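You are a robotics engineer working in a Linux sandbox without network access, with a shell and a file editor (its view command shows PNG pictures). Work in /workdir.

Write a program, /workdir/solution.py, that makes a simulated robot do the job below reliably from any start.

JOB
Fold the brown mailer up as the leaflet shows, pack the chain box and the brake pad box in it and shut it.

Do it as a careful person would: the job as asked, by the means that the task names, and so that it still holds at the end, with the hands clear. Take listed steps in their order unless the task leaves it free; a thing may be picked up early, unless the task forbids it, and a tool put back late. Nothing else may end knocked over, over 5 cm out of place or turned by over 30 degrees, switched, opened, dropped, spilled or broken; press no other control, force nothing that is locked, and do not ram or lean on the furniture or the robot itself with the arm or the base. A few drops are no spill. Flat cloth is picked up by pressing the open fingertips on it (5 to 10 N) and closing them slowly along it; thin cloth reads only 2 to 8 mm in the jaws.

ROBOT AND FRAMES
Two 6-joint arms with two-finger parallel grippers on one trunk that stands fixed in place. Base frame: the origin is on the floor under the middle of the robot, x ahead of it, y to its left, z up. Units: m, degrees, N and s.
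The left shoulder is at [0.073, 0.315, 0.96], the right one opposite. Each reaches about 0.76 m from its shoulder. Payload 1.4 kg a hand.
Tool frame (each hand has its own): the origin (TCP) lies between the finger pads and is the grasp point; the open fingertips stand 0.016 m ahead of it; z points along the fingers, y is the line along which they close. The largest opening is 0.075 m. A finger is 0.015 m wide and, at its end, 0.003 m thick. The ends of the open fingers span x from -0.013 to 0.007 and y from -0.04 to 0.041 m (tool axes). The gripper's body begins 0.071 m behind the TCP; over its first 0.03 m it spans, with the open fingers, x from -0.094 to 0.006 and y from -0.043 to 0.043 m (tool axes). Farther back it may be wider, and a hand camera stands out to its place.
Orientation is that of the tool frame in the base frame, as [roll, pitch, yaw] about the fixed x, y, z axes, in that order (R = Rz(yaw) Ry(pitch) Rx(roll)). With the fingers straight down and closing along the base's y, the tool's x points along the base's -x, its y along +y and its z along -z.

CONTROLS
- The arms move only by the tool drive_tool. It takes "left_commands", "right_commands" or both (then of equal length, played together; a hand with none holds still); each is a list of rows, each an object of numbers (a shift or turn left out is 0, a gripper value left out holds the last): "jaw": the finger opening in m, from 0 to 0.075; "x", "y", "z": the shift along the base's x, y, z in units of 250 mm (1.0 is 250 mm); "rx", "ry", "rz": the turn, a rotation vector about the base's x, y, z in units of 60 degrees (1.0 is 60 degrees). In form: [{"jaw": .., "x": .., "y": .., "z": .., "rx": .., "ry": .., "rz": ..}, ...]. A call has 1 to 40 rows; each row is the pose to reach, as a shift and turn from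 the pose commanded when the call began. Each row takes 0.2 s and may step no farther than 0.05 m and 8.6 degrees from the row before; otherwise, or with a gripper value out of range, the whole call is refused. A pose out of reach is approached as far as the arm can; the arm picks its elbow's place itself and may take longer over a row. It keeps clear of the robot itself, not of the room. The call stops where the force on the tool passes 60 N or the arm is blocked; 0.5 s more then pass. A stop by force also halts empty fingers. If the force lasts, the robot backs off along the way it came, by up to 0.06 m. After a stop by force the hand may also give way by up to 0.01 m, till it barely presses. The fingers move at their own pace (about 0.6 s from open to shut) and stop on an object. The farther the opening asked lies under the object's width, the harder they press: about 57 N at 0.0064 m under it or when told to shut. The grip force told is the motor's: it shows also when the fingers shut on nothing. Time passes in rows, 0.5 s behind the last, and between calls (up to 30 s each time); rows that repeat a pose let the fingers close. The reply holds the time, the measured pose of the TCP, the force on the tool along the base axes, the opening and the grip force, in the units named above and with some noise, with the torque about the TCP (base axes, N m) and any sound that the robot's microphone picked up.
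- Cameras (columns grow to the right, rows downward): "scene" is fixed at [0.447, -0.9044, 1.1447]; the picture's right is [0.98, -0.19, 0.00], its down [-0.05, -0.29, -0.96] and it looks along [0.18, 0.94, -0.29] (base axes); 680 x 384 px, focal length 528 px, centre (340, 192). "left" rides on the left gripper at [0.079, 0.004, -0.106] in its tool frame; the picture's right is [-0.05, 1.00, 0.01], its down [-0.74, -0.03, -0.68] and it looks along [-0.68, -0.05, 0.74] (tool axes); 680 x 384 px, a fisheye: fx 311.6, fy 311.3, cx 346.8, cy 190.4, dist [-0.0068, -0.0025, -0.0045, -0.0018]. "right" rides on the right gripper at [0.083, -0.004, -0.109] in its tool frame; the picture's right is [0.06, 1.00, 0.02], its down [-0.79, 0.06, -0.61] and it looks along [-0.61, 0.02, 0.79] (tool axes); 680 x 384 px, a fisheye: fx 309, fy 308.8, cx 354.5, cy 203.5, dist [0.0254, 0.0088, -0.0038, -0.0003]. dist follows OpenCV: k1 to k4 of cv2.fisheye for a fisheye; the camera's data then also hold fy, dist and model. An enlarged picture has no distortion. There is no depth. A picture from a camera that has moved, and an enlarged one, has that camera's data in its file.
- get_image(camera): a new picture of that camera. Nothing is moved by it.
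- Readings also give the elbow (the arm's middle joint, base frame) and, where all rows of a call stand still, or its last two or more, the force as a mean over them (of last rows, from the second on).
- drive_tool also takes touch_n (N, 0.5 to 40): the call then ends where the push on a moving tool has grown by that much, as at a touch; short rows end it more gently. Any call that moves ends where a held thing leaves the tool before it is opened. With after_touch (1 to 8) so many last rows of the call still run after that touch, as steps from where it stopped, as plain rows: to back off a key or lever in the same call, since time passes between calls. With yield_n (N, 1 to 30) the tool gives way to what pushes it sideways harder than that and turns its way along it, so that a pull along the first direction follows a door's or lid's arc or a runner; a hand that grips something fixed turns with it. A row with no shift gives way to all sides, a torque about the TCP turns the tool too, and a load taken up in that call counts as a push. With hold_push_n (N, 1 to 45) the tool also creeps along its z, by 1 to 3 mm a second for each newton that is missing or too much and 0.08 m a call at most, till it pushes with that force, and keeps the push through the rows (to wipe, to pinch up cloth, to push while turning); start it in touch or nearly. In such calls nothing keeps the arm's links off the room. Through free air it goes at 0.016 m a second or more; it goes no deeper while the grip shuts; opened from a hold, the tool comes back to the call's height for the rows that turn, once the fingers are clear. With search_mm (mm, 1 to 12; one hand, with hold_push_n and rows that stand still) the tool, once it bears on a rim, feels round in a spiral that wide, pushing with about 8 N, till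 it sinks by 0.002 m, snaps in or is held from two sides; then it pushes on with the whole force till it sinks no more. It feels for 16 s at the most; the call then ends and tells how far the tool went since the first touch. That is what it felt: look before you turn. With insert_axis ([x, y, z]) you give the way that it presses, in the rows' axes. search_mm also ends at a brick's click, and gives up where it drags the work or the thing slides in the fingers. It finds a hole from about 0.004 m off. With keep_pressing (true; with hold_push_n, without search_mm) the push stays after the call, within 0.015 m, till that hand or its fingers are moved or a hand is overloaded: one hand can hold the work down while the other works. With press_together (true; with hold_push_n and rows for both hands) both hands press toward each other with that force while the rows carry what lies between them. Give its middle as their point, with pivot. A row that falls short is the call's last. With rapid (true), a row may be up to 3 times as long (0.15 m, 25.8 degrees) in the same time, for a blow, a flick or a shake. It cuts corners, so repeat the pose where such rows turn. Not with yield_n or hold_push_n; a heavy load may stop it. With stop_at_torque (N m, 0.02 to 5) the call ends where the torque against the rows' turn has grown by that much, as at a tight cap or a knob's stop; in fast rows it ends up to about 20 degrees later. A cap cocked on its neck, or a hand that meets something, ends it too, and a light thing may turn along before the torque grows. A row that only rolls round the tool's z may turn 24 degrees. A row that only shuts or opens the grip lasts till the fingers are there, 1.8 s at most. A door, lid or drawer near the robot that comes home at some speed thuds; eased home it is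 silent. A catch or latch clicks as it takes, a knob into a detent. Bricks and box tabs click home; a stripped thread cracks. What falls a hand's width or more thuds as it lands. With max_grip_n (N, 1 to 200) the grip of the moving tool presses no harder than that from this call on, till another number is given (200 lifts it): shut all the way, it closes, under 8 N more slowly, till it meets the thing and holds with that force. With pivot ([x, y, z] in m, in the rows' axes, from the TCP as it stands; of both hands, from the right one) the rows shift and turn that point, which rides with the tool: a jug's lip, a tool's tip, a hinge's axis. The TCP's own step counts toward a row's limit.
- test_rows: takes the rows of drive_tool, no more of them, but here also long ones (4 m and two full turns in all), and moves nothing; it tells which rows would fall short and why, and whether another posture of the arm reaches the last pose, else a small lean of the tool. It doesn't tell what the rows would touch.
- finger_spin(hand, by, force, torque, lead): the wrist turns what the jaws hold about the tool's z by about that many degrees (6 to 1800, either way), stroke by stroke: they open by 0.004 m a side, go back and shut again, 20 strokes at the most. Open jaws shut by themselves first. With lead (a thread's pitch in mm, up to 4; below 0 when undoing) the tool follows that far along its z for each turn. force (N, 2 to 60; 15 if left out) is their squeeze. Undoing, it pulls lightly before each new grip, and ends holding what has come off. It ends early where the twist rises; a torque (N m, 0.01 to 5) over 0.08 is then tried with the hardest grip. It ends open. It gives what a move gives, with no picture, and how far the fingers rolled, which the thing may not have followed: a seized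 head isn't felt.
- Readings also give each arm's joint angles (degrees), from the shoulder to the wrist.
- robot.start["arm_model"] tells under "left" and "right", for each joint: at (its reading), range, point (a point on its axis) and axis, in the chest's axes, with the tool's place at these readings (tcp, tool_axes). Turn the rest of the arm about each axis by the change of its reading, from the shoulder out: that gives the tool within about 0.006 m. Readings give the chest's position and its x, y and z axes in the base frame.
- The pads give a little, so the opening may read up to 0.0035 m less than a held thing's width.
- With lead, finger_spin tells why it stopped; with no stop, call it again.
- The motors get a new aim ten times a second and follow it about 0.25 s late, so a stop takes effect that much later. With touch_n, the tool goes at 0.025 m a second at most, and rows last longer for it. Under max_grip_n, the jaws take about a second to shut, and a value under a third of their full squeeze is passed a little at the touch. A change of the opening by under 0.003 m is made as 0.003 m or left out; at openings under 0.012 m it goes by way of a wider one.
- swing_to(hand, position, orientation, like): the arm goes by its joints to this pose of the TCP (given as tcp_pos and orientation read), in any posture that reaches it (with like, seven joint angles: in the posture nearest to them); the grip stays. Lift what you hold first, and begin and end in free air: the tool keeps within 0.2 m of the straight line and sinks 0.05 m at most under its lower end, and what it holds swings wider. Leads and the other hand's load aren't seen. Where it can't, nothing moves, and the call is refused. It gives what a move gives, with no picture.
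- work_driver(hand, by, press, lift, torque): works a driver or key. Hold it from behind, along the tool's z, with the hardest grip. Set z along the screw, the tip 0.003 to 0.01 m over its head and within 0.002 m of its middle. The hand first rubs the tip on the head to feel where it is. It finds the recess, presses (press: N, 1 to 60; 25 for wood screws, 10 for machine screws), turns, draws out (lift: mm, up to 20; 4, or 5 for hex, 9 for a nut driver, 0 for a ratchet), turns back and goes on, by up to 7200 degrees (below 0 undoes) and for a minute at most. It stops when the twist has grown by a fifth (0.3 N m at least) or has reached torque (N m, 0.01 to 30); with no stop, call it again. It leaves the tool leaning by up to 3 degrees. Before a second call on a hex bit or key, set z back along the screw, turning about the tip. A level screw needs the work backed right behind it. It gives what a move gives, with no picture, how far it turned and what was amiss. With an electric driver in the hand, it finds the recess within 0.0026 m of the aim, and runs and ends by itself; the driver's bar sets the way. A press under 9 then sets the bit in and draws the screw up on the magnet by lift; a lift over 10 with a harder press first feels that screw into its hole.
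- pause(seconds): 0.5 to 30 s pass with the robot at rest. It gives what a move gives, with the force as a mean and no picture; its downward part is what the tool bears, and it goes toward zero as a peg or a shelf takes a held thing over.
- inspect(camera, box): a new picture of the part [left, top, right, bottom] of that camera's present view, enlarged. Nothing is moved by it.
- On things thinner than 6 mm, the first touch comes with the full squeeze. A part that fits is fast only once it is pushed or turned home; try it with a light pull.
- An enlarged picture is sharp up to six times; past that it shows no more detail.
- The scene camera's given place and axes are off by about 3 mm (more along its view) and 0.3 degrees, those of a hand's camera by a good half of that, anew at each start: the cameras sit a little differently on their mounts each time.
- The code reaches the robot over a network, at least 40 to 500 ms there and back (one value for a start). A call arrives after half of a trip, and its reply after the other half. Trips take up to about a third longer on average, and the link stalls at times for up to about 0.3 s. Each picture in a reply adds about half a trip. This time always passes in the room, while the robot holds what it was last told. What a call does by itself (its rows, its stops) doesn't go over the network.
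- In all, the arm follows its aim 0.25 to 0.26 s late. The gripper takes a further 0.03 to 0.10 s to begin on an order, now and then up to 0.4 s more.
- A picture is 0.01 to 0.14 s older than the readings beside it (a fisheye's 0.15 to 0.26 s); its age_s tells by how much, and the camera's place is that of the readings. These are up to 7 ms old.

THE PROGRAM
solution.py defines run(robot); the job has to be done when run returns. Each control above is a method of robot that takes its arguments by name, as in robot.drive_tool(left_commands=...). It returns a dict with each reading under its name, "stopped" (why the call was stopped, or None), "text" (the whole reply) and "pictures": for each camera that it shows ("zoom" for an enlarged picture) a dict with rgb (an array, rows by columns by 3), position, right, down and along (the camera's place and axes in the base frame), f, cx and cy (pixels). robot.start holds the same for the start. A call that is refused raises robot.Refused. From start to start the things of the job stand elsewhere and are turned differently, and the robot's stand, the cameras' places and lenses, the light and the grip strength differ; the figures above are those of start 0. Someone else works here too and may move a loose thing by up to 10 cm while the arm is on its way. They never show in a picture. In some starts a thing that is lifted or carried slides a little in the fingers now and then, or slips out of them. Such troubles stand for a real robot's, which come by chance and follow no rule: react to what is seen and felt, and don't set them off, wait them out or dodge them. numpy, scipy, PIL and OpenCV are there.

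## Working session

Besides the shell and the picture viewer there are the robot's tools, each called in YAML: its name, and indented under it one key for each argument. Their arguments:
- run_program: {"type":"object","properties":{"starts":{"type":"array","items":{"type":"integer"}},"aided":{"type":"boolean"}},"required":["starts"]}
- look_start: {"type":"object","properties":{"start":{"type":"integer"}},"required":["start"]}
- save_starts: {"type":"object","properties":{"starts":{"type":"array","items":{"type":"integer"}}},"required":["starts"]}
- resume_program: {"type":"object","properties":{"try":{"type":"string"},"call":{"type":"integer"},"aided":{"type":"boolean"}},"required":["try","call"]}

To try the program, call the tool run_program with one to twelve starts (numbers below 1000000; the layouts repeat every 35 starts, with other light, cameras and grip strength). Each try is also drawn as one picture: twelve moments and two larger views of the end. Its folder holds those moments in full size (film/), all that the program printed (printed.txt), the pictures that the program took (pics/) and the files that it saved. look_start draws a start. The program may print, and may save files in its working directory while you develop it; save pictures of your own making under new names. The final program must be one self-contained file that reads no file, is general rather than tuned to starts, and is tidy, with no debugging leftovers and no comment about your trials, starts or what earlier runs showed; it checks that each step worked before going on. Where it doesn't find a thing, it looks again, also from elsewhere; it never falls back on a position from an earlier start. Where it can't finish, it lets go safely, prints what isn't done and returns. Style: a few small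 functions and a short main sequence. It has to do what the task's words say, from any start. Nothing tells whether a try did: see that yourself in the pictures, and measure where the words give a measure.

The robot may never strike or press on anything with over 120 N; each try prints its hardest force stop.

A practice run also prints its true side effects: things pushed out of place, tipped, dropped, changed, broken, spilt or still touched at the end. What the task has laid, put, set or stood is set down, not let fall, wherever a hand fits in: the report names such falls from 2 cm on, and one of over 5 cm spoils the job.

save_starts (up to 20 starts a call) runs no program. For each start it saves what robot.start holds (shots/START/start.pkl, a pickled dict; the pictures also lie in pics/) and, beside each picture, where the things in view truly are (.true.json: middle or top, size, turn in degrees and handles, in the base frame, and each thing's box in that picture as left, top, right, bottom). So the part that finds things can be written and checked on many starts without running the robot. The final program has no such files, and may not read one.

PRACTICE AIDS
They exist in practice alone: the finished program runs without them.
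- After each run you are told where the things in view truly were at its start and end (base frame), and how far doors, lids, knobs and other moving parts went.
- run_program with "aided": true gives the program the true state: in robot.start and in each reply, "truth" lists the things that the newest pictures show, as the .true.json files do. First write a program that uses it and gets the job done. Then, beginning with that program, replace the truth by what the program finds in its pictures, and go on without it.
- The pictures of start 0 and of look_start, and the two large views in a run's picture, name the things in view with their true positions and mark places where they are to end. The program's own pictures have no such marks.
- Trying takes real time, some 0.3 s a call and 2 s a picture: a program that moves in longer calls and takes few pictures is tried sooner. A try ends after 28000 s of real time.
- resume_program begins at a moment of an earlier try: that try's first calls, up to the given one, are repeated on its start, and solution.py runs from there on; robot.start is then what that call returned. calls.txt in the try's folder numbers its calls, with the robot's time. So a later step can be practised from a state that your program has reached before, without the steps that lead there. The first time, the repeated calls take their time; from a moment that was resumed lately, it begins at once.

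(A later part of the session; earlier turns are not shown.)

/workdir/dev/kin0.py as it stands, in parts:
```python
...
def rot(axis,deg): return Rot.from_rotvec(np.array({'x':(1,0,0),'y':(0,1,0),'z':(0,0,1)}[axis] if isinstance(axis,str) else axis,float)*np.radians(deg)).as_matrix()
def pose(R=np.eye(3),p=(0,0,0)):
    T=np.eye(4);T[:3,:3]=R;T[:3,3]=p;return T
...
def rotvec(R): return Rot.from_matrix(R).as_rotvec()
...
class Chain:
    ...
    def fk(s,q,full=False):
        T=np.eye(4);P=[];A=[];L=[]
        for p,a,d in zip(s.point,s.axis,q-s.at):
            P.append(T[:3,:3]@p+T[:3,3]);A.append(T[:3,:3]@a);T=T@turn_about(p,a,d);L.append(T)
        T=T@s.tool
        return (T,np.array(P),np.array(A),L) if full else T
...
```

run_program:
  starts: [24,27,1,13]
  aided: true

```text
start 24: the program ran to its end; ended at 140 s after 102 calls; force stops 0; side effects: none; picture: runs/006_start24/film.png
truly, at the start (base frame, m): brown mailer middle [0.466, 0.01, 0.749], turned -93.0 degrees; chain box middle [0.536, 0.38, 0.757], turned -96.0 degrees; brown mailer inside top [0.47, 0.009, 0.75], turned -93.0 degrees; brake pad box middle [0.469, -0.284, 0.756], turned 110.0 degrees; brown mailer left front ear middle [0.387, 0.127, 0.749], turned to -0.0 degrees (shut 90.0, open 0.0); brown mailer left wall top middle [0.473, 0.169, 0.749], turned to 0.0 degrees (shut 90.0, open 0.0); brown mailer left inner wall middle [0.474, 0.204, 0.749], turned to 0.0 degrees (shut 90.0, open 0.0); brown mailer left outer wall middle [0.471, 0.134, 0.749], turned to -0.0 degrees (shut 90.0, open 0.0); brown mailer right front ear middle [0.377, -0.1, 0.749], turned to -0.0 degrees (shut 90.0, open 0.0); brown mailer front wall middle [0.381, 0.013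, 0.749], turned to 0.0 degrees (shut 90.0, open 0.0); brown mailer right outer wall middle [0.46, -0.115, 0.749], turned to -0.0 degrees (shut 90.0, open 0.0); brown mailer right wall top middle [0.459, -0.15, 0.749], turned to 0.0 degrees (shut 90.0, open 0.0); brown mailer right inner wall middle [0.457, -0.184, 0.749], turned to 0.0 degrees (shut 90.0, open 0.0); brown mailer left back ear middle [0.555, 0.12, 0.749], turned to 0.0 degrees (shut 90.0, open 0.0); brown mailer right back ear middle [0.545, -0.108, 0.749], turned to 0.0 degrees (shut 90.0, open 0.0); brown mailer back wall middle [0.551, 0.006, 0.749], turned to -0.0 degrees (shut 90.0, open 0.0)
truly, at the end (base frame, m): brown mailer middle [0.466, 0.01, 0.749], turned -93.0 degrees; chain box middle [0.536, 0.38, 0.757], turned -96.0 degrees; brown mailer inside top [0.47, 0.009, 0.75], turned -93.0 degrees; brake pad box middle [0.469, -0.284, 0.756], turned 110.0 degrees; brown mailer right front ear middle [0.377, -0.1, 0.749], turned to -0.0 degrees (shut 90.0, open 0.0); brown mailer left front ear middle [0.387, 0.127, 0.749], turned to -0.0 degrees (shut 90.0, open 0.0); brown mailer front wall middle [0.381, 0.013, 0.749], turned to 0.0 degrees (shut 90.0, open 0.0); brown mailer right outer wall middle [0.46, -0.115, 0.749], turned to -0.0 degrees (shut 90.0, open 0.0); brown mailer right wall top middle [0.459, -0.15, 0.749], turned to 0.0 degrees (shut 90.0, open 0.0); brown mailer left inner wall middle [0.474, 0.204, 0.749], turned to 0.0 degrees (shut 90.0, open 0.0); brown mailer right inner wall middle [0.457, -0.184, 0.749], turned to 0.0 degrees (shut 90.0, open 0.0); brown mailer left wall top middle [0.473, 0.169, 0.749], turned to 0.0 degrees (shut 90.0, open 0.0); brown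 mailer left outer wall middle [0.471, 0.134, 0.749], turned to -0.0 degrees (shut 90.0, open 0.0); brown mailer right back ear middle [0.545, -0.108, 0.749], turned to 0.0 degrees (shut 90.0, open 0.0); brown mailer back wall middle [0.551, 0.006, 0.749], turned to -0.0 degrees (shut 90.0, open 0.0); brown mailer left back ear middle [0.555, 0.12, 0.749], turned to 0.0 degrees (shut 90.0, open 0.0)
truly, parts that move: brown mailer left front ear turns from 90 (shut) to 0 (open) degrees: -0 at the start, -0 to -0 on the way, -0 at the end; brown mailer left wall top turns from 90 (shut) to 0 (open) degrees: 0 at the start, 0 to 0 on the way, 0 at the end; brown mailer left inner wall turns from 90 (shut) to 0 (open) degrees: 0 at the start, 0 to 0 on the way, 0 at the end; brown mailer left outer wall turns from 90 (shut) to 0 (open) degrees: -0 at the start, -0 to -0 on the way, -0 at the end; brown mailer right front ear turns from 90 (shut) to 0 (open) degrees: -0 at the start, -0 to -0 on the way, -0 at the end; brown mailer front wall turns from 90 (shut) to 0 (open) degrees: 0 at the start, 0 to 0 on the way, 0 at the end; brown mailer right outer wall turns from 90 (shut) to 0 (open) degrees: -0 at the start, -0 to -0 on the way, -0 at the end; brown mailer right wall top turns from 90 (shut) to 0 (open) degrees: 0 at the start, 0 to 0 on the way, 0 at the end

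start 27: the program ran to its end; ended at 153 s after 102 calls; force stops 0; side effects: none; picture: runs/006_start27/film.png
truly, at the start (base frame, m): brown mailer middle [0.391, 0.082, 0.745], turned -97.0 degrees; chain box middle [0.325, 0.372, 0.753], turned -96.0 degrees; brown mailer inside top [0.395, 0.082, 0.747], turned -97.0 degrees; brake pad box middle [0.395, -0.279, 0.752], turned 127.0 degrees; brown mailer left front ear middle [0.322, 0.205, 0.745], turned to -0.0 degrees (shut 90.0, open 0.0); brown mailer left outer wall middle [0.406, 0.206, 0.745], turned to -0.0 degrees (shut 90.0, open 0.0); brown mailer left wall top middle [0.411, 0.241, 0.745], turned to 0.0 degrees (shut 90.0, open 0.0); brown mailer left inner wall middle [0.415, 0.275, 0.745], turned to 0.0 degrees (shut 90.0, open 0.0); brown mailer right front ear middle [0.294, -0.02, 0.745], turned to -0.0 degrees (shut 90.0, open 0.0); brown mailer front wall middle [0.307, 0.093, 0.745], turned to 0.0 degrees (shut 90.0, open 0.0); brown mailer right wall top middle [0.372, -0.076, 0.745], turned to 0.0 degrees (shut 90.0, open 0.0); brown mailer right outer wall middle [0.376, -0.042, 0.745], turned to -0.0 degrees (shut 90.0, open 0.0); brown mailer right inner wall middle [0.368, -0.11, 0.745], turned to 0.0 degrees (shut 90.0, open 0.0); brown mailer left back ear middle [0.489, 0.185, 0.745], turned to 0.0 degrees (shut 90.0, open 0.0); brown mailer back wall middle [0.476, 0.072, 0.745], turned to -0.0 degrees (shut 90.0, open 0.0); brown mailer right back ear middle [0.461, -0.041, 0.745], turned to 0.0 degrees (shut 90.0, open 0.0)
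truly, at the end (base frame, m): brown mailer middle [0.391, 0.082, 0.745], turned -97.0 degrees; chain box middle [0.325, 0.372, 0.753], turned -96.0 degrees; brown mailer inside top [0.395, 0.082, 0.747], turned -97.0 degrees; brake pad box middle [0.395, -0.279, 0.752], turned 127.0 degrees; brown mailer right front ear middle [0.294, -0.02, 0.745], turned to -0.0 degrees (shut 90.0, open 0.0); brown mailer left inner wall middle [0.415, 0.275, 0.745], turned to 0.0 degrees (shut 90.0, open 0.0); brown mailer left front ear middle [0.322, 0.205, 0.745], turned to -0.0 degrees (shut 90.0, open 0.0); brown mailer left wall top middle [0.411, 0.241, 0.745], turned to 0.0 degrees (shut 90.0, open 0.0); brown mailer left outer wall middle [0.406, 0.206, 0.745], turned to -0.0 degrees (shut 90.0, open 0.0); brown mailer right wall top middle [0.372, -0.076, 0.745], turned to 0.0 degrees (shut 90.0, open 0.0); brown mailer right outer wall middle [0.376, -0.042, 0.745], turned to -0.0 degrees (shut 90.0, open 0.0); brown mailer right inner wall middle [0.368, -0.11, 0.745], turned to 0.0 degrees (shut 90.0, open 0.0); brown mailer front wall middle [0.307, 0.093, 0.745], turned to 0.0 degrees (shut 90.0, open 0.0); brown mailer left back ear middle [0.489, 0.185, 0.745], turned to 0.0 degrees (shut 90.0, open 0.0); brown mailer right back ear middle [0.461, -0.041, 0.745], turned to 0.0 degrees (shut 90.0, open 0.0); brown mailer back wall middle [0.476, 0.072, 0.745], turned to -0.0 degrees (shut 90.0, open 0.0)
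truly, parts that move: brown mailer left front ear turns from 90 (shut) to 0 (open) degrees: -0 at the start, -0 to -0 on the way, -0 at the end; brown mailer left outer wall turns from 90 (shut) to 0 (open) degrees: -0 at the start, -0 to -0 on the way, -0 at the end; brown mailer left wall top turns from 90 (shut) to 0 (open) degrees: 0 at the start, 0 to 0 on the way, 0 at the end; brown mailer left inner wall turns from 90 (shut) to 0 (open) degrees: 0 at the start, 0 to 0 on the way, 0 at the end; brown mailer right front ear turns from 90 (shut) to 0 (open) degrees: -0 at the start, -0 to -0 on the way, -0 at the end; brown mailer front wall turns from 90 (shut) to 0 (open) degrees: 0 at the start, 0 to 0 on the way, 0 at the end; brown mailer right wall top turns from 90 (shut) to 0 (open) degrees: 0 at the start, 0 to 0 on the way, 0 at the end; brown mailer right outer wall turns from 90 (shut) to 0 (open) degrees: -0 at the start, -0 to -0 on the way, -0 at the end

start 1: the program ran to its end; ended at 110 s after 102 calls; force stops 0; side effects: none; picture: runs/006_start1/film.png
truly, at the start (base frame, m): brown mailer middle [0.404, -0.023, 0.743], turned -88.0 degrees; chain box middle [0.486, 0.253, 0.751], turned 136.0 degrees; brown mailer inside top [0.408, -0.022, 0.744], turned -88.0 degrees; brake pad box middle [0.362, -0.309, 0.75], turned 136.0 degrees; brown mailer left front ear middle [0.315, 0.088, 0.743], turned to -0.0 degrees (shut 90.0, open 0.0); brown mailer right front ear middle [0.324, -0.14, 0.743], turned to -0.0 degrees (shut 90.0, open 0.0); brown mailer right wall top middle [0.41, -0.182, 0.743], turned to 0.0 degrees (shut 90.0, open 0.0); brown mailer right inner wall middle [0.411, -0.217, 0.743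], turned to 0.0 degrees (shut 90.0, open 0.0); brown mailer left outer wall middle [0.399, 0.102, 0.743], turned to -0.0 degrees (shut 90.0, open 0.0); brown mailer right outer wall middle [0.409, -0.147, 0.743], turned to -0.0 degrees (shut 90.0, open 0.0); brown mailer left wall top middle [0.398, 0.137, 0.743], turned to 0.0 degrees (shut 90.0, open 0.0); brown mailer front wall middle [0.319, -0.026, 0.743], turned to 0.0 degrees (shut 90.0, open 0.0); brown mailer left inner wall middle [0.396, 0.171, 0.743], turned to 0.0 degrees (shut 90.0, open 0.0); brown mailer left back ear middle [0.483, 0.094, 0.743], turned to 0.0 degrees (shut 90.0, open 0.0); brown mailer right back ear middle [0.492, -0.133, 0.743], turned to 0.0 degrees (shut 90.0, open 0.0); brown mailer back wall middle [0.489, -0.019, 0.743], turned to -0.0 degrees (shut 90.0, open 0.0)
truly, at the end (base frame, m): brown mailer middle [0.404, -0.023, 0.743], turned -88.0 degrees; chain box middle [0.486, 0.253, 0.751], turned 136.0 degrees; brown mailer inside top [0.408, -0.022, 0.744], turned -88.0 degrees; brake pad box middle [0.362, -0.309, 0.75], turned 136.0 degrees; brown mailer left front ear middle [0.315, 0.088, 0.743], turned to -0.0 degrees (shut 90.0, open 0.0); brown mailer front wall middle [0.319, -0.026, 0.743], turned to 0.0 degrees (shut 90.0, open 0.0); brown mailer left outer wall middle [0.399, 0.102, 0.743], turned to -0.0 degrees (shut 90.0, open 0.0); brown mailer left wall top middle [0.398, 0.137, 0.743], turned to 0.0 degrees (shut 90.0, open 0.0); brown mailer right front ear middle [0.324, -0.14, 0.743], turned to -0.0 degrees (shut 90.0, open 0.0); brown mailer left inner wall middle [0.396, 0.171, 0.743], turned to 0.0 degrees (shut 90.0, open 0.0); brown mailer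 left back ear middle [0.483, 0.094, 0.743], turned to 0.0 degrees (shut 90.0, open 0.0); brown mailer back wall middle [0.489, -0.019, 0.743], turned to -0.0 degrees (shut 90.0, open 0.0); brown mailer right outer wall middle [0.409, -0.147, 0.743], turned to -0.0 degrees (shut 90.0, open 0.0); brown mailer right wall top middle [0.41, -0.182, 0.743], turned to 0.0 degrees (shut 90.0, open 0.0); brown mailer right inner wall middle [0.411, -0.217, 0.743], turned to 0.0 degrees (shut 90.0, open 0.0); brown mailer left lid wing middle [0.569, 0.089, 0.743], turned to 0.0 degrees (shut 90.0, open 0.0)
truly, parts that move: brown mailer left front ear turns from 90 (shut) to 0 (open) degrees: -0 at the start, -0 to -0 on the way, -0 at the end; brown mailer right front ear turns from 90 (shut) to 0 (open) degrees: -0 at the start, -0 to -0 on the way, -0 at the end; brown mailer right wall top turns from 90 (shut) to 0 (open) degrees: 0 at the start, 0 to 0 on the way, 0 at the end; brown mailer right inner wall turns from 90 (shut) to 0 (open) degrees: 0 at the start, 0 to 0 on the way, 0 at the end; brown mailer left outer wall turns from 90 (shut) to 0 (open) degrees: -0 at the start, -0 to -0 on the way, -0 at the end; brown mailer right outer wall turns from 90 (shut) to 0 (open) degrees: -0 at the start, -0 to -0 on the way, -0 at the end; brown mailer left wall top turns from 90 (shut) to 0 (open) degrees: 0 at the start, 0 to 0 on the way, 0 at the end; brown mailer front wall turns from 90 (shut) to 0 (open) degrees: 0 at the start, 0 to 0 on the way, 0 at the end

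start 13: the program ran to its end; ended at 148 s after 102 calls; force stops 0; side effects: none; picture: runs/006_start13/film.png
truly, at the start (base frame, m): brown mailer middle [0.421, 0.018, 0.748], turned -94.0 degrees; chain box middle [0.41, 0.432, 0.756], turned -71.0 degrees; brown mailer inside top [0.425, 0.018, 0.749], turned -94.0 degrees; brake pad box middle [0.425, -0.266, 0.754], turned -121.0 degrees; brown mailer right front ear middle [0.329, -0.089, 0.748], turned to -0.0 degrees (shut 90.0, open 0.0); brown mailer front wall middle [0.336, 0.024, 0.748], turned to 0.0 degrees (shut 90.0, open 0.0); brown mailer right outer wall middle [0.412, -0.107, 0.748], turned to -0.0 degrees (shut 90.0, open 0.0); brown mailer right wall top middle [0.409, -0.141, 0.748], turned to 0.0 degrees (shut 90.0, open 0.0); brown mailer right inner wall middle [0.407, -0.176, 0.748], turned to 0.0 degrees (shut 90.0, open 0.0); brown mailer left front ear middle [0.346, 0.138, 0.748], turned to -0.0 degrees (shut 90.0, open 0.0); brown mailer right back ear middle [0.497, -0.102, 0.748], turned to 0.0 degrees (shut 90.0, open 0.0); brown mailer left wall top middle [0.434, 0.177, 0.748], turned to 0.0 degrees (shut 90.0, open 0.0); brown mailer left outer wall middle [0.431, 0.143, 0.748], turned to -0.0 degrees (shut 90.0, open 0.0); brown mailer left inner wall middle [0.436, 0.212, 0.748], turned to 0.0 degrees (shut 90.0, open 0.0); brown mailer back wall middle [0.507, 0.011, 0.748], turned to -0.0 degrees (shut 90.0, open 0.0); brown mailer left back ear middle [0.514, 0.125, 0.748], turned to 0.0 degrees (shut 90.0, open 0.0)
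truly, at the end (base frame, m): brown mailer middle [0.421, 0.018, 0.748], turned -94.0 degrees; chain box middle [0.41, 0.432, 0.756], turned -71.0 degrees; brown mailer inside top [0.425, 0.018, 0.749], turned -94.0 degrees; brake pad box middle [0.425, -0.266, 0.754], turned -121.0 degrees; brown mailer right front ear middle [0.329, -0.089, 0.748], turned to -0.0 degrees (shut 90.0, open 0.0); brown mailer front wall middle [0.336, 0.024, 0.748], turned to 0.0 degrees (shut 90.0, open 0.0); brown mailer right outer wall middle [0.412, -0.107, 0.748], turned to -0.0 degrees (shut 90.0, open 0.0); brown mailer right wall top middle [0.409, -0.141, 0.748], turned to 0.0 degrees (shut 90.0, open 0.0); brown mailer right inner wall middle [0.407, -0.176, 0.748], turned to 0.0 degrees (shut 90.0, open 0.0); brown mailer left front ear middle [0.346, 0.138, 0.748], turned to -0.0 degrees (shut 90.0, open 0.0); brown mailer right back ear middle [0.497, -0.102, 0.748], turned to 0.0 degrees (shut 90.0, open 0.0); brown mailer back wall middle [0.507, 0.011, 0.748], turned to -0.0 degrees (shut 90.0, open 0.0); brown mailer left outer wall middle [0.431, 0.143, 0.748], turned to -0.0 degrees (shut 90.0, open 0.0); brown mailer left wall top middle [0.434, 0.177, 0.748], turned to 0.0 degrees (shut 90.0, open 0.0); brown mailer left inner wall middle [0.436, 0.212, 0.748], turned to 0.0 degrees (shut 90.0, open 0.0); brown mailer left back ear middle [0.514, 0.125, 0.748], turned to 0.0 degrees (shut 90.0, open 0.0)
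truly, parts that move: brown mailer right front ear turns from 90 (shut) to 0 (open) degrees: -0 at the start, -0 to -0 on the way, -0 at the end; brown mailer front wall turns from 90 (shut) to 0 (open) degrees: 0 at the start, 0 to 0 on the way, 0 at the end; brown mailer right outer wall turns from 90 (shut) to 0 (open) degrees: -0 at the start, -0 to -0 on the way, -0 at the end; brown mailer right wall top turns from 90 (shut) to 0 (open) degrees: 0 at the start, 0 to 0 on the way, 0 at the end; brown mailer right inner wall turns from 90 (shut) to 0 (open) degrees: 0 at the start, 0 to 0 on the way, 0 at the end; brown mailer left front ear turns from 90 (shut) to 0 (open) degrees: -0 at the start, -0 to -0 on the way, -0 at the end; brown mailer right back ear turns from 90 (shut) to 0 (open) degrees: 0 at the start, 0 to 0 on the way, 0 at the end; brown mailer left wall top turns from 90 (shut) to 0 (open) degrees: 0 at the start, 0 to 0 on the way, 0 at the end
```

```bash
cd /workdir && cat > dev/vis0.py <<'E'
from kin0 import *
HALF=[(0,277),(55.9,277),(64.1,275.2),(71.1,270.8),(75.5,263.8),(77.3,255.6),(77.3,221.1),(82.3,221.1),(82.3,214.1),(135.4,194.7),(135.4,162.9),(126.7,149.7),(117.8,138.8),(108.8,130.1),(99.9,124.1),(91.2,120.4),(82.3,119.2),(82.3,117),(90.1,117),(90.1,114.4),(114.8,112.7),(139.4,98.5),(139.4,60.5),(135.4,56.8),(135.4,55.3),(156.3,55.3),(156.3,51.3),(163.2,51.2),(223.4,47.8),(223.4,38.3),(226.3,36.5),(226.3,20.2),(223.4,18.4)]
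HALF=HALF+[(x,-y) for x,y in HALF[:17:-1]]+[(10.5,-116.6),(7.4,-109.4),(0,-106.3)]
OUT=np.array(HALF+[(-x,y) for x,y in HALF[-2:0:-1]])/1000
def project(pic,C,P):
    d=(P-C[:3,3])@C[:3,:3]
    if 'dist' in pic:
        r=np.hypot(d[...,0],d[...,1]); th=np.arctan2(r,d[...,2]); k=pic['dist']; t2=th*th
        s=th*(1+t2*(k[0]+t2*(k[1]+t2*(k[2]+t2*k[3]))))/np.maximum(r,1e-9)
        s=np.where(th<1.3,s,1e6)
    else: s=1/np.maximum(d[...,2],1e-6)
    return np.stack([pic['cx']-.5+pic['f']*s*d[...,0],pic['cy']-.5+pic.get('fy',pic['f'])*s*d[...,1]],-1)
def campose(pic): return pose(Rot.from_matrix(np.c_[pic['right'],pic['down'],pic['along']]).as_matrix(),pic['position'])
def samples(poly,step):
    P=[];N=[]
    for a,b in zip(poly,np.roll(poly,-1,0)):
        L=np.linalg.norm(b-a); n=int(L/step)
        for i in range(n):
            P.append(a+(b-a)*(i+.5)/n);N.append([-(b-a)[1]/L,(b-a)[0]/L])
    return np.c_[P,np.zeros(len(P))],np.c_[N,np.zeros(len(P))]
def xf(T,P): return P@T[:3,:3].T+T[:3,3]
E
cat > /tmp/a.py <<'E'
import sys;sys.path.insert(0,'/workdir/dev')
from vis0 import *
s,log=pickle.load(open('runs/006_start24/log.pkl','rb'))
m=s['truth'][0];M=pose(rot('z',m['yaw']),m['centre'])
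P,N=samples(OUT,0.003)
ims=[]
for side,r,pic,T in log[::4]:
    im=pic['rgb'][...,::-1].copy()
    for u in project(pic,campose(pic),xf(M,P)): 
        if abs(u).max()<2000: cv2.circle(im,tuple(u.round().astype(int)),0,(0,255,255),1)
    ims.append(im)
cv2.imwrite('/tmp/m.png',np.vstack([np.hstack(ims[i*3:i*3+3]) for i in range(4)]))
for side in ('left','right'):
  ch=Chain(s,side)
  E=[];F=[];G=[]
  for sd,r,pic,T in log:
    if sd!=side: continue
    Tr=pose(Rot.from_euler('xyz',r[side+'_orientation'],degrees=True).as_matrix(),r[side+'_tcp_pos'])
    Tf=ch.fk(np.array(r[side+'_joint angles'])[J])
    E.append(np.r_[1000*(Tr-T)[:3,3],np.degrees(rotvec(Tr[:3,:3]@T[:3,:3].T))]);F.append(np.r_[1000*(Tr-Tf)[:3,3],np.degrees(rotvec(Tr[:3,:3]@Tf[:3,:3].T))])
    X=np.linalg.inv(Tr)@campose(pic);G.append(np.r_[1000*X[:3,3],np.degrees(rotvec(X[:3,:3]))])
  np.set_printoptions(precision=2,suppress=True)
  for A in (E,F,G): print(np.mean(A,0),np.std(A,0))
E
python3 /tmp/a.py
```

```text
[-60.15  20.62  17.45 -16.28  20.51  41.21] [42.44 28.68 19.14 16.23 19.13 29.54]
[ 0.17  0.04 -0.04  0.01  0.01  0.03] [0.23 0.21 0.24 0.04 0.06 0.05]
[  79.36    5.52 -107.19  -29.57  -36.88   94.38] [0.24 0.24 0.25 0.1  0.07 0.08]
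[ 0.11  0.35 -0.07  0.03 -0.01  0.01] [0.95 0.91 1.03 0.19 0.21 0.23]
[ 0.13  0.11  0.   -0.01 -0.01  0.03] [0.2  0.25 0.35 0.04 0.04 0.06]
[  82.94   -3.28 -111.43  -28.82  -29.26   85.1 ] [0.38 0.24 0.26 0.11 0.1  0.06]
```

View /tmp/m.png

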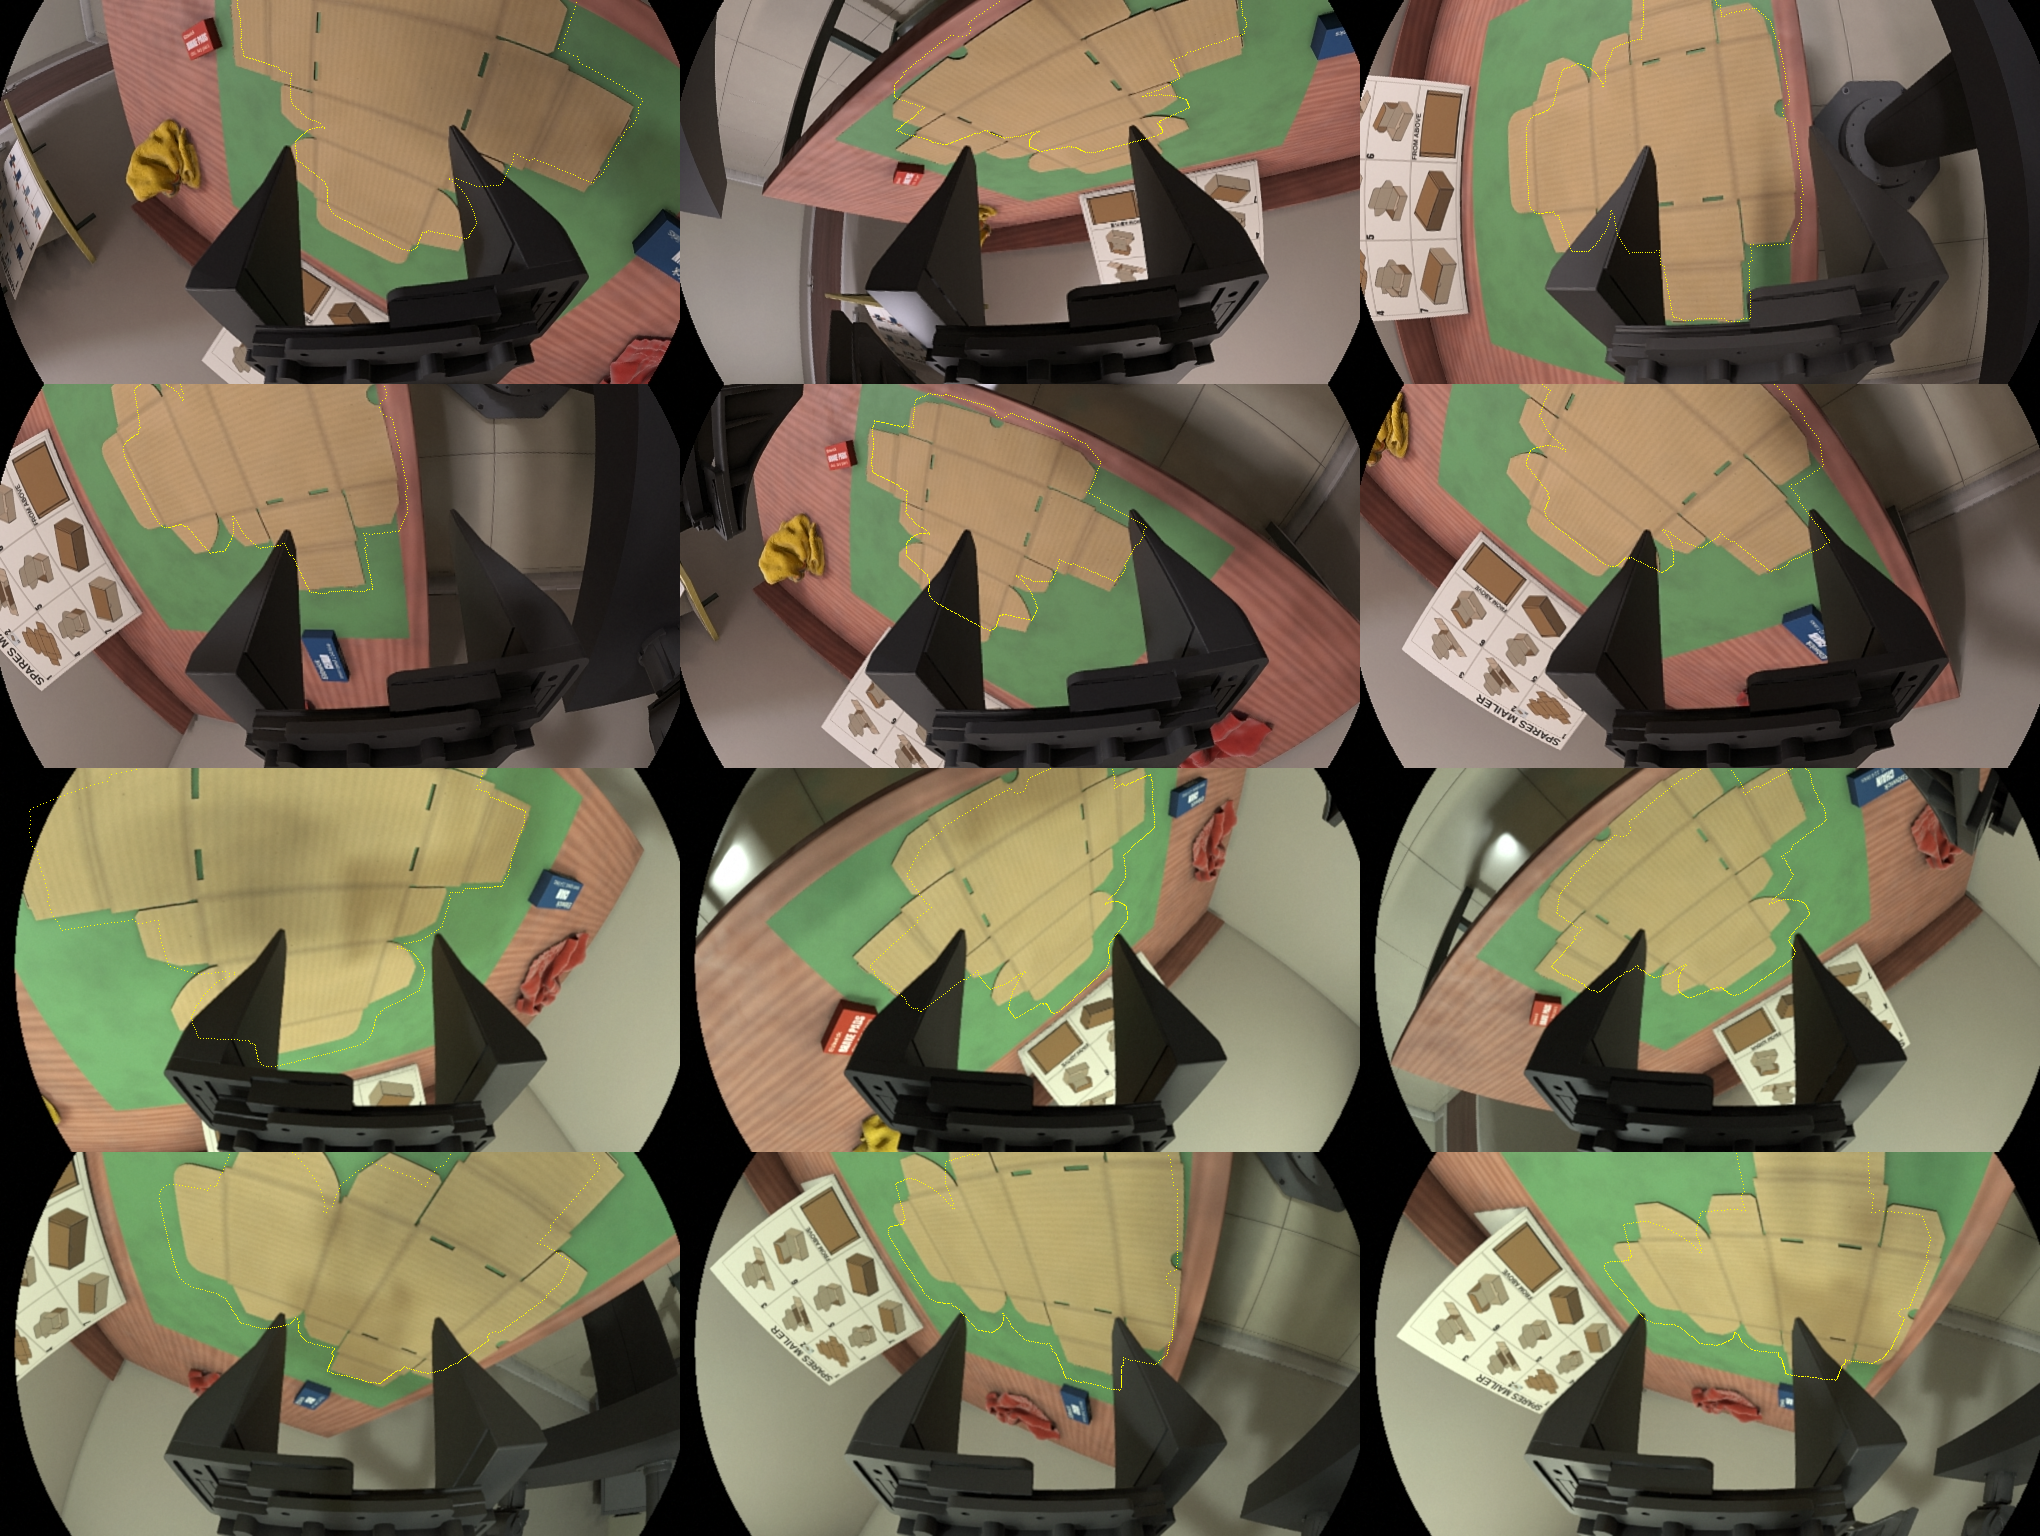

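```bash
cd /workdir && cat >> dev/vis0.py <<'E'
def se3(v): return pose(cv2.Rodrigues(np.array(v[3:],float))[0],v[:3])
def lookup(im,uv): 
    sh=uv.shape[:-1]; uv=uv.reshape(-1,sh[-1],2).astype('f')
    return cv2.remap(im,uv[...,0],uv[...,1],cv2.INTER_LINEAR).reshape(sh+im.shape[2:])
SLOTS=[np.array([(84.2,17.1),(88.8,17.1),(88.8,39.5),(84.2,39.5)])/1000+[dx,dy] for dx in (0,-.173) for dy in (0,-.0566)]
def blank_samples():
    A=[samples(p,0.004) for p in [OUT]+SLOTS]
    return np.vstack([a[0] for a in A]),np.vstack([a[1] for a in A])
def fit_blank(pic,C,dbg=None):
    P,N=blank_samples()
    rgb=pic['rgb'].astype('f'); sm=cv2.GaussianBlur(rgb,(0,0),1.5)
    hue=(sm[...,0]-sm[...,1])/(sm[...,0]+sm[...,1]+30)
    lum=sm.max(-1)
    green=((hue<-0.07)&(lum>40)).astype('f'); card=((hue>-0.04)&(lum>70)).astype('f')
    green=cv2.GaussianBlur(green,(0,0),1);card=cv2.GaussianBlur(card,(0,0),1)
    best=(-1,)
    for rz in np.arange(-8,8.1,2):
      for rx in np.arange(-8,8.1,.8):
        for ry in np.arange(-8,8.1,.8):
            C2=C@se3(np.r_[0,0,0,np.radians([rx,ry,rz])])
            sc=(lookup(card,project(pic,C2,P[::3]-.007*N[::3]))*lookup(green,project(pic,C2,P[::3]+.007*N[::3]))).sum()
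            if sc>best[0]: best=(sc,C2)
    C=best[1]; C0=C
    red=cv2.GaussianBlur(rgb[...,0],(0,0),0.6)
    for rad in (12,8,5,3,2,2):
        u=project(pic,C,P); t=project(pic,C,P+np.cross([0,0,1],N)*1e-3)-u; n=np.c_[t[:,1],-t[:,0]]; n/=np.linalg.norm(n,axis=1)[:,None]+1e-12
        n*=np.sign(((project(pic,C,P+N*1e-3)-u)*n).sum(1))[:,None]
        s=np.arange(-rad-1,rad+1.01,.5); uv=u[:,None]+s[None,:,None]*n[:,None]
        pr=lookup(red,uv); g=pr[:,:-2]-pr[:,2:]
        w=lookup(card,uv-3*n[:,None])*lookup(cv2.dilate(green,np.ones((5,5))),uv+3*n[:,None]); g=g*(w[:,1:-1]>.3)
        k=np.clip(g.argmax(1),1,g.shape[1]-2); i=np.arange(len(k)); a,b,c=g[i,k-1],g[i,k],g[i,k+1]
        off=s[1:-1][k]+.5*np.clip((a-c)/(2*(a-2*b+c)-1e-6),-1,1)
        ok=(b>10)&(u>3).all(1)&(u<[676,380]).all(1)
        tgt=u+off[:,None]*n
        for it in range(4):
            f=lambda C:((project(pic,C,P[ok])-tgt[ok])*n[ok]).sum(1)
            r=f(C); Jm=np.array([(f(C@se3(e*1e-5))-r)/1e-5 for e in np.eye(6)]).T
            w=1/(1+(r/(rad/5))**2)
            H=Jm.T@(Jm*w[:,None])
            C=C@se3(-np.linalg.solve(H+np.diag([1e4]*3+[1e2]*3),Jm.T@(w*r)))
    good=abs(r)<1
    return C,good.sum(),ok.sum(),r[good].std(),H,(P[ok][good],tgt[ok][good],n[ok][good])
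E
cat > /tmp/a.py <<'E'
import sys;sys.path.insert(0,'/workdir/dev')
from vis0 import *
np.set_printoptions(precision=1,suppress=True,linewidth=200)
for st in (24,27,1,13):
  s,log=pickle.load(open(f'runs/006_start{st}/log.pkl','rb'))
  m=s['truth'][0];M=pose(rot('z',m['yaw']),np.array(m['centre'])+[0,0,.0015])
  out=[];shown=False
  for side,r,pic,T in log:
    C0=np.linalg.inv(M)@campose(pic)
    C,g,n,sd,H,obs=fit_blank(pic,C0)
    Tr=pose(Rot.from_euler('xyz',r[side+'_orientation'],degrees=True).as_matrix(),r[side+'_tcp_pos'])
    if np.linalg.norm((Tr-T)[:3,3])>.01 and not shown: print(r['text'].split('\n')[0],[l for l in r['text'].split('\n') if not l.startswith(('left_','right_','chest'))]);shown=True
    Tt=M@C@np.linalg.inv(campose(pic))@Tr
    q=np.array(r[side+'_joint angles'])[J]
    if st==24 and len(out)%2==0: print(side,g,n,round(sd,2),1000*(Tt-Tr)[:3,3],np.degrees(rotvec(Tt[:3,:3]@Tr[:3,:3].T)),q)
    out.append(dict(side=side,q=q,Tr=Tr,pic={k:v for k,v in pic.items() if k!='rgb'},C=C,H=H,obs=obs,g=g,n=n))
  pickle.dump((s['arm_model'],{k:s[k] for k in s if k!='pictures'},M,out),open(f'/tmp/fit{st}.pkl','wb'))
E
time python3 /tmp/a.py
```

```text
left 229 244 0.23 [ 1.8  2.9 -3.5] [ 0.9  3.5 -0.1] [17.5 38.7 69.9 59.7 61.7 31.3]
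left 189 191 0.25 [-3.1  6.8 -9.9] [0.5 3.5 0.4] [ 18.9  39.1  53.4  71.3  73.7 -82.9]
left 268 281 0.24 [  2.8   8.4 -10.3] [ 1.7  3.1 -0.4] [ 35.4  -5.7 133.3  16.3  90.9   3.2]
left 228 235 0.23 [ 4.6 10.9 -9.3] [ 2.3  2.6 -0.1] [ 42.8  16.  111.5  29.1 105.1  75.9]
time_s: 24.0 ['time_s: 24.0', 'left hand out of reach, approached as far as the arm can: row 6 (row 6: the arm would meet the other arm; short by 0.003 m and 5.0 degrees)', "left joints allow a turn about the tool's z of: [0.0, -80.0]"]
left 216 219 0.24 [ 5.2  2.  -7.2] [ 0.6  3.6 -0.2] [ 12.1  11.8 117.6  32.4  48.7 102.2]
left 181 184 0.27 [ 3.9  3.9 -1.6] [0.5 3.5 0.1] [ 13.1  15.2 113.8  44.3  56.7  17.5]
left 191 197 0.26 [ 2.7 10.  -8.2] [ 1.9  2.7 -0.2] [ 35.2   6.9 105.9  53.9  90.5 115.7]
left 225 228 0.25 [ 4.   8.4 -7.2] [1.8 2.9 0.1] [ 30.4   2.5 111.7  53.7  72.1 105.5]
left 271 282 0.26 [ 2.5  1.2 -0.5] [ 0.3  3.3 -0.1] [ 9.9 15.1 85.9 77.4 68.3 31.4]
left 173 176 0.25 [  5.2   6.1 -10.3] [0.9 3.3 0. ] [ 19.3 -16.7 138.   30.8  68.3 117.6]
left 206 217 0.18 [ 2.8  6.9 -6.8] [1.5 3.  0.1] [ 28.4   9.9 104.7  48.   90.1  76.4]
left 171 180 0.24 [  5.3   8.6 -14. ] [ 1.9  2.8 -0.3] [ 35.2   6.8 133.5   1.1  93.7 117.6]
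right 250 254 0.27 [ 5.9 10.7 -7.5] [ 0.6 -4.3  1.4] [24.4 65.7 33.3 69.9 68.4 24.2]
right 238 240 0.24 [-0.1  9.6 -1.8] [ 0.2 -4.8  1. ] [ 15.2  45.7  53.9  76.7  65.  -50.3]
right 301 313 0.22 [-0.   5.8  4. ] [-0.2 -5.2  0.4] [ 16.2   3.8 124.2  23.3  64.   48.4]
right 268 278 0.19 [-5.3  8.9  8.9] [-0.8 -5.   0.5] [   9.2    4.6  123.8   24.5   61.4 -107.2]
right 295 305 0.24 [-1.9 13.2  2.1] [ 1.4 -3.8  0.9] [46.5 25.9 71.5 63.3 96.7 84.5]
right 336 345 0.23 [-1.1 14.2  1.7] [ 1.5 -3.2  1. ] [ 49.4  40.2  69.   55.7 110.9  58.1]
right 273 275 0.25 [-0.9 10.4  1.1] [ 0.2 -4.7  1. ] [ 18.8  53.6  49.   68.7  67.  -84.1]
right 319 329 0.24 [-1.3 10.1  8.7] [ 1.  -3.3  0.5] [ 46.9  23.6 112.3  12.1 121.6  42.3]
right 243 243 0.23 [-3.9 16.3  5.7] [ 1.1 -3.5  0.9] [ 43.7  15.4 107.9  28.5 102.5 -31.8]
right 233 239 0.25 [-0.9 15.   2.6] [ 1.2 -3.7  0.9] [ 39.1  33.5  74.4  52.7  93.7 -17.4]
right 274 275 0.23 [-0.8  9.5  6.9] [-0.3 -4.5  0.6] [ 16.8  20.6 100.   31.9  76.3 -52.7]
right 285 292 0.21 [-0.8 12.9  7.4] [ 0.9 -3.8  0.7] [ 38.3  15.7 115.2  16.7 100.4  -2.7]
time_s: 18.5 ['time_s: 18.5', 'left hand out of reach, approached as far as the arm can: row 2 (row 2: the arm would meet the other arm; short by 0.003 m and 1.0 degrees)', "left joints allow a turn about the tool's z of: [0.0, -170.0]"]
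time_s: 58.2 ['time_s: 58.2', 'left hand out of reach, approached as far as the arm can: row 11 (row 11: the arm would meet the other arm; short by 0.003 m and 4.0 degrees)', "left joints allow a turn about the tool's z of: [0.0, -100.0]"]
time_s: 17.0 ['time_s: 17.0', 'left hand out of reach, approached as far as the arm can: row 1 (row 1: the arm would meet the other arm; short by 0.024 m and 4.0 degrees)', "left joints allow a turn about the tool's z of: [0.0, -170.0]"]
numpy/_core/_methods.py:222: RuntimeWarning: Degrees of freedom <= 0 for slice
  ret = _var(a, axis=axis, dtype=dtype, out=out, ddof=ddof,
numpy/_core/_methods.py:180: RuntimeWarning: invalid value encountered in divide
  arrmean = um.true_divide(arrmean, div, out=arrmean,
numpy/_core/_methods.py:214: RuntimeWarning: invalid value encountered in scalar divide
  ret = ret.dtype.type(ret / rcount)

real	1m1.114s
user	1m0.860s
sys	0m0.240s
```

```bash
cd /workdir && cat > dev/calfit.py <<'E'
import sys;sys.path.insert(0,'/workdir/dev')
from vis0 import *
from scipy.optimize import least_squares
np.set_printoptions(precision=2,suppress=True,linewidth=200)
def gravity(ch,q):
    T,P,A,L=ch.fk(q,True)
    pts=[(P[1]+P[2])/2,(P[2]+P[3])/2,(P[3]+P[4])/2,P[5]-0.04*T[:3,2],xf(T,np.array([-.04,0,-.09]))]
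    ms=[1.47,.98,.47,.4,.7]
    tau=np.zeros(6)
    for j in range(6):
        for k in range(max(j-1,0),5): tau[j]+=A[j]@np.cross(pts[k]-P[j],[0,0,-9.81*ms[k]])
    return tau
for st in (24,27,1,13):
  am,s,M,out=pickle.load(open(f'/tmp/fit{st}.pkl','rb'))
  ch={h:Chain(s,h) for h in ('left','right')}
  prev={h:ch[h].at for h in ch}
  for o in out:
    o['dir']=np.sign(o['q']-prev[o['side']]);prev[o['side']]=o['q'];o['tau']=gravity(ch[o['side']],o['q'])
    o['F']=np.linalg.inv(ch[o['side']].fk(o['q']))@campose(o['pic'])
  out=[o for o in out if o['g']>120 and o['g']>.85*o['n']]
  for o in out: o['L']=np.linalg.cholesky(np.linalg.inv(np.linalg.inv(o['H'])*.7**2+np.diag([3e-4]*3+[1e-3]*3)**2)).T
  for mode in sys.argv[1:]:
    def model(x,o):
        k=6+(o['side']=='right')*36; y=x[k:k+36]
        dq=y[:6]+y[12:18]*o['tau']+y[18:24]*o['dir']+y[24:30]*np.tanh(o['tau']/.05)
        return np.linalg.inv(M@se3(x[:6]*[1e-3,1e-3,1e-3,0,0,.01745]))@se3(y[30:]*[1e-3,1e-3,1e-3,.01745,.01745,0])@ch[o['side']].fk(o['q']+dq)@o['F']@se3(y[6:12]*([1e-3]*3+[.01745]*3))
    sig=np.r_[[1,1,1,1,1,1],np.tile(np.r_[[5]*6,[2]*3,[.2]*3,[1 if 'g' in mode else 1e-4]*6,[1 if 'd' in mode else 1e-4]*6,[1 if 's' in mode else 1e-4]*6,[3 if 'b' in mode else 1e-4]*6],2)]
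    def res(x):
        R=[]
        for o in out:
            D=np.linalg.inv(o['C'])@model(x,o);R.append(o['L']@np.r_[D[:3,3],cv2.Rodrigues(D[:3,:3])[0].ravel()])
        return np.r_[np.concatenate(R),x/sig]
    x=np.zeros(78)
    for it in range(3):
        r=res(x);Jm=np.array([(res(x+e*1e-3)-r)/1e-3 for e in np.eye(78)]).T
        x-=np.linalg.lstsq(Jm,r,rcond=None)[0]
    E=[]
    for o in out:
        X=np.linalg.inv(campose(o['pic']))@o['Tr'];A=M@model(x,o)@X;B=M@o['C']@X
        E.append(np.r_[1000*(A-B)[:3,3],np.degrees(rotvec(A[:3,:3]@B[:3,:3].T))])
    print(st,mode,len(out),'chi',res(x).std().round(2),'sd',np.std(E,0),'M',x[[0,1,2,5]])
    if len(mode)>1:
      for k in (6,42): print('  off',x[k:k+6],'cam',x[k+6:k+12],*[f'{n} {x[k+12+6*i:k+18+6*i]}' for i,n in enumerate('gdsb') if n in mode])
E
python3 dev/calfit.py o g gds
```

```text
24 o 48 chi 2.18 sd [1.1  0.86 1.11 0.12 0.16 0.17] M [-15.83   0.83  -1.74   3.12]
24 g 48 chi 1.92 sd [0.92 0.98 0.9  0.13 0.13 0.16] M [-13.18   0.48   0.35   2.9 ]
24 gds 48 chi 1.74 sd [0.81 0.84 0.9  0.12 0.12 0.15] M [-12.57   0.83   0.88   2.78]
  off [-2.22  0.61 -1.51  3.11 -0.14  0.47] cam [-0.65 -1.68  2.93 -0.09 -0.14 -0.11] g [ 0.    0.01  0.15  0.45  0.53 -0.02] d [-0.11 -0.03  0.   -0.03  0.   -0.07] s [-0.    0.02 -0.06  0.2  -0.13 -0.05]
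  off [ 2.49 -1.88  0.4  -4.02  0.97 -1.73] cam [ 0.64  0.98  4.49 -0.05  0.02  0.03] g [ 0.    0.13  0.07  0.66 -1.2   0.02] d [ 0.05 -0.04  0.04  0.03  0.   -0.04] s [-0.   -0.08  0.02 -0.27  0.27 -0.06]
27 o 48 chi 1.59 sd [0.64 0.71 0.77 0.15 0.1  0.16] M [ 2.49  0.42 -0.21 -0.48]
27 g 48 chi 1.48 sd [0.49 0.74 0.7  0.14 0.08 0.16] M [ 1.98  0.02  1.08 -0.42]
27 gds 48 chi 1.36 sd [0.47 0.73 0.66 0.14 0.07 0.14] M [ 1.86  0.03  1.24 -0.42]
  off [ 0.72 -0.36 -0.25 -0.31  1.53  1.71] cam [-0.12  0.07  1.08 -0.14 -0.11 -0.09] g [-0.    0.03  0.05  0.23 -0.58 -0.03] d [-0.04  0.   -0.   -0.    0.   -0.05] s [-0.   -0.01 -0.01  0.16  0.11 -0.11]
  off [-0.41  0.09 -1.8   1.41  1.23  0.96] cam [-0.86  0.23  1.2   0.05 -0.14 -0.1 ] g [ 0.    0.03  0.28  0.61 -1.15  0.02] d [ 0.   -0.02  0.03  0.04 -0.   -0.11] s [ 0.    0.   -0.07  0.05  0.22 -0.21]
1 o 48 chi 1.52 sd [0.77 0.8  0.62 0.15 0.12 0.13] M [ 2.33 -4.97 -0.24 -0.12]
1 g 48 chi 1.31 sd [0.73 0.69 0.53 0.12 0.1  0.13] M [ 1.23 -4.27 -0.69 -0.03]
1 gds 48 chi 1.19 sd [0.64 0.62 0.53 0.12 0.1  0.13] M [ 1.02 -3.99 -0.51 -0.02]
  off [-0.09 -0.08  0.23  0.71 -0.37 -0.8 ] cam [ 0.27 -1.42 -1.71 -0.11  0.16  0.15] g [-0.    0.03 -0.02  0.48 -0.37 -0.01] d [-0.06 -0.01 -0.    0.02 -0.03 -0.08] s [-0.   -0.    0.01  0.11  0.1  -0.02]
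  off [ 0.24  0.64 -2.58  2.1   1.6  -1.36] cam [-1.61 -0.44 -0.02 -0.15 -0.11 -0.05] g [-0.   -0.01  0.38  0.04 -0.14  0.07] d [-0.04 -0.03 -0.   -0.02 -0.04 -0.02] s [ 0.    0.03 -0.1   0.15  0.01  0.38]
13 o 24 chi 1.25 sd [0.64 0.74 0.55 0.13 0.13 0.15] M [-1.39 -1.87 -1.47 -0.83]
13 g 24 chi 1.15 sd [0.57 0.66 0.6  0.12 0.11 0.15] M [-1.7  -2.35 -0.66 -0.76]
13 gds 24 chi 1.06 sd [0.53 0.66 0.64 0.12 0.1  0.14] M [-1.66 -2.29 -0.87 -0.74]
  off [ 0.37 -0.55  0.38 -0.38  0.94 -2.55] cam [-0.69  1.54  1.13 -0.1  -0.06 -0.01] g [-0.    0.05  0.05  0.21  0.02  0.01] d [-0.04 -0.01 -0.   -0.02 -0.03 -0.01] s [ 0.   -0.02  0.02  0.15  0.    0.3 ]
  off [ 0.  0.  0. -0. -0. -0.] cam [0. 0. 0. 0. 0. 0.] g [0. 0. 0. 0. 0. 0.] d [0. 0. 0. 0. 0. 0.] s [0. 0. 0. 0. 0. 0.]
```

```bash
cd /workdir && python3 dev/calfit.py gdb
```

```text
24 gdb 48 chi 1.47 sd [0.83 0.77 0.77 0.11 0.12 0.13] M [-0.39 -1.44  0.66  1.39]
  off [-0.91 -0.43 -0.83  3.54 -0.3   0.46] cam [-0.12 -0.2   0.72 -0.09 -0.15 -0.13] g [-0.    0.05  0.12  0.54  0.13  0.03] d [-0.11 -0.04 -0.02 -0.03 -0.   -0.06] b [10.67 -2.75 -5.09  0.15 -0.17 -0.  ]
  off [ 1.05 -0.94 -0.11 -4.32  0.65 -1.6 ] cam [ 0.42  1.38  4.28 -0.01  0.07  0.04] g [-0.    0.11  0.14  0.62  0.92  0.13] d [-0.01 -0.04  0.01  0.01 -0.04 -0.02] b [ 2.1  -1.39 -0.84  0.06 -0.8   0.  ]
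27 gdb 48 chi 1.06 sd [0.46 0.67 0.38 0.09 0.06 0.11] M [ 0.99 -2.66  0.41 -1.06]
  off [ 1.39  0.25 -0.42 -0.21  1.38  1.8 ] cam [ 0.18 -0.27  1.6  -0.1  -0.14 -0.13] g [-0.    0.04  0.08  0.35  0.7  -0.01] d [-0.04 -0.   -0.01 -0.01 -0.01 -0.04] b [11.55  3.93 -1.13 -0.08 -0.71 -0.  ]
  off [-0.89  0.98 -0.84  1.38  0.62  1.37] cam [-1.13  0.36  0.77  0.05 -0.09 -0.07] g [0.   0.02 0.12 0.36 0.76 0.03] d [-0.03 -0.04 -0.04 -0.01 -0.04 -0.06] b [13.29  1.98 -2.58 -0.1  -1.12  0.  ]
1 gdb 48 chi 1.12 sd [0.66 0.57 0.44 0.12 0.09 0.11] M [-0.22 -2.24  0.02  0.49]
  off [-0.46  0.31  0.2   0.78 -0.64 -0.54] cam [ 0.47 -1.41 -1.73 -0.07  0.14  0.13] g [-0.    0.03  0.01  0.4   0.75  0.23] d [-0.06 -0.04 -0.01  0.01 -0.02 -0.08] b [10.53 -0.39 -0.39  0.03 -0.64  0.  ]
  off [ 0.84  0.53 -2.52  1.93  1.44 -1.31] cam [-1.13 -0.18 -0.64 -0.07 -0.09 -0.04] g [-0.    0.02  0.42  0.3   0.44  0.24] d [-0.04 -0.04 -0.02 -0.03 -0.03 -0.03] b [ 9.73 -0.84  0.18  0.04 -0.25  0.  ]
13 gdb 24 chi 0.91 sd [0.46 0.57 0.54 0.08 0.1  0.1 ] M [-0.42 -0.79  0.1   0.7 ]
  off [-0.88 -0.03  0.24 -0.34  0.62 -2.22] cam [-0.24  0.97  1.96 -0.1  -0.1  -0.05] g [-0.    0.05  0.06  0.4   0.6   0.92] d [-0.06 -0.02  0.01 -0.   -0.05 -0.03] b [ 6.8  -4.25 -0.92  0.25 -0.73  0.  ]
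  off [0. 0. 0. 0. 0. 0.] cam [0. 0. 0. 0. 0. 0.] g [0. 0. 0. 0. 0. 0.] d [0. 0. 0. 0. 0. 0.] b [0. 0. 0. 0. 0. 0.]
```

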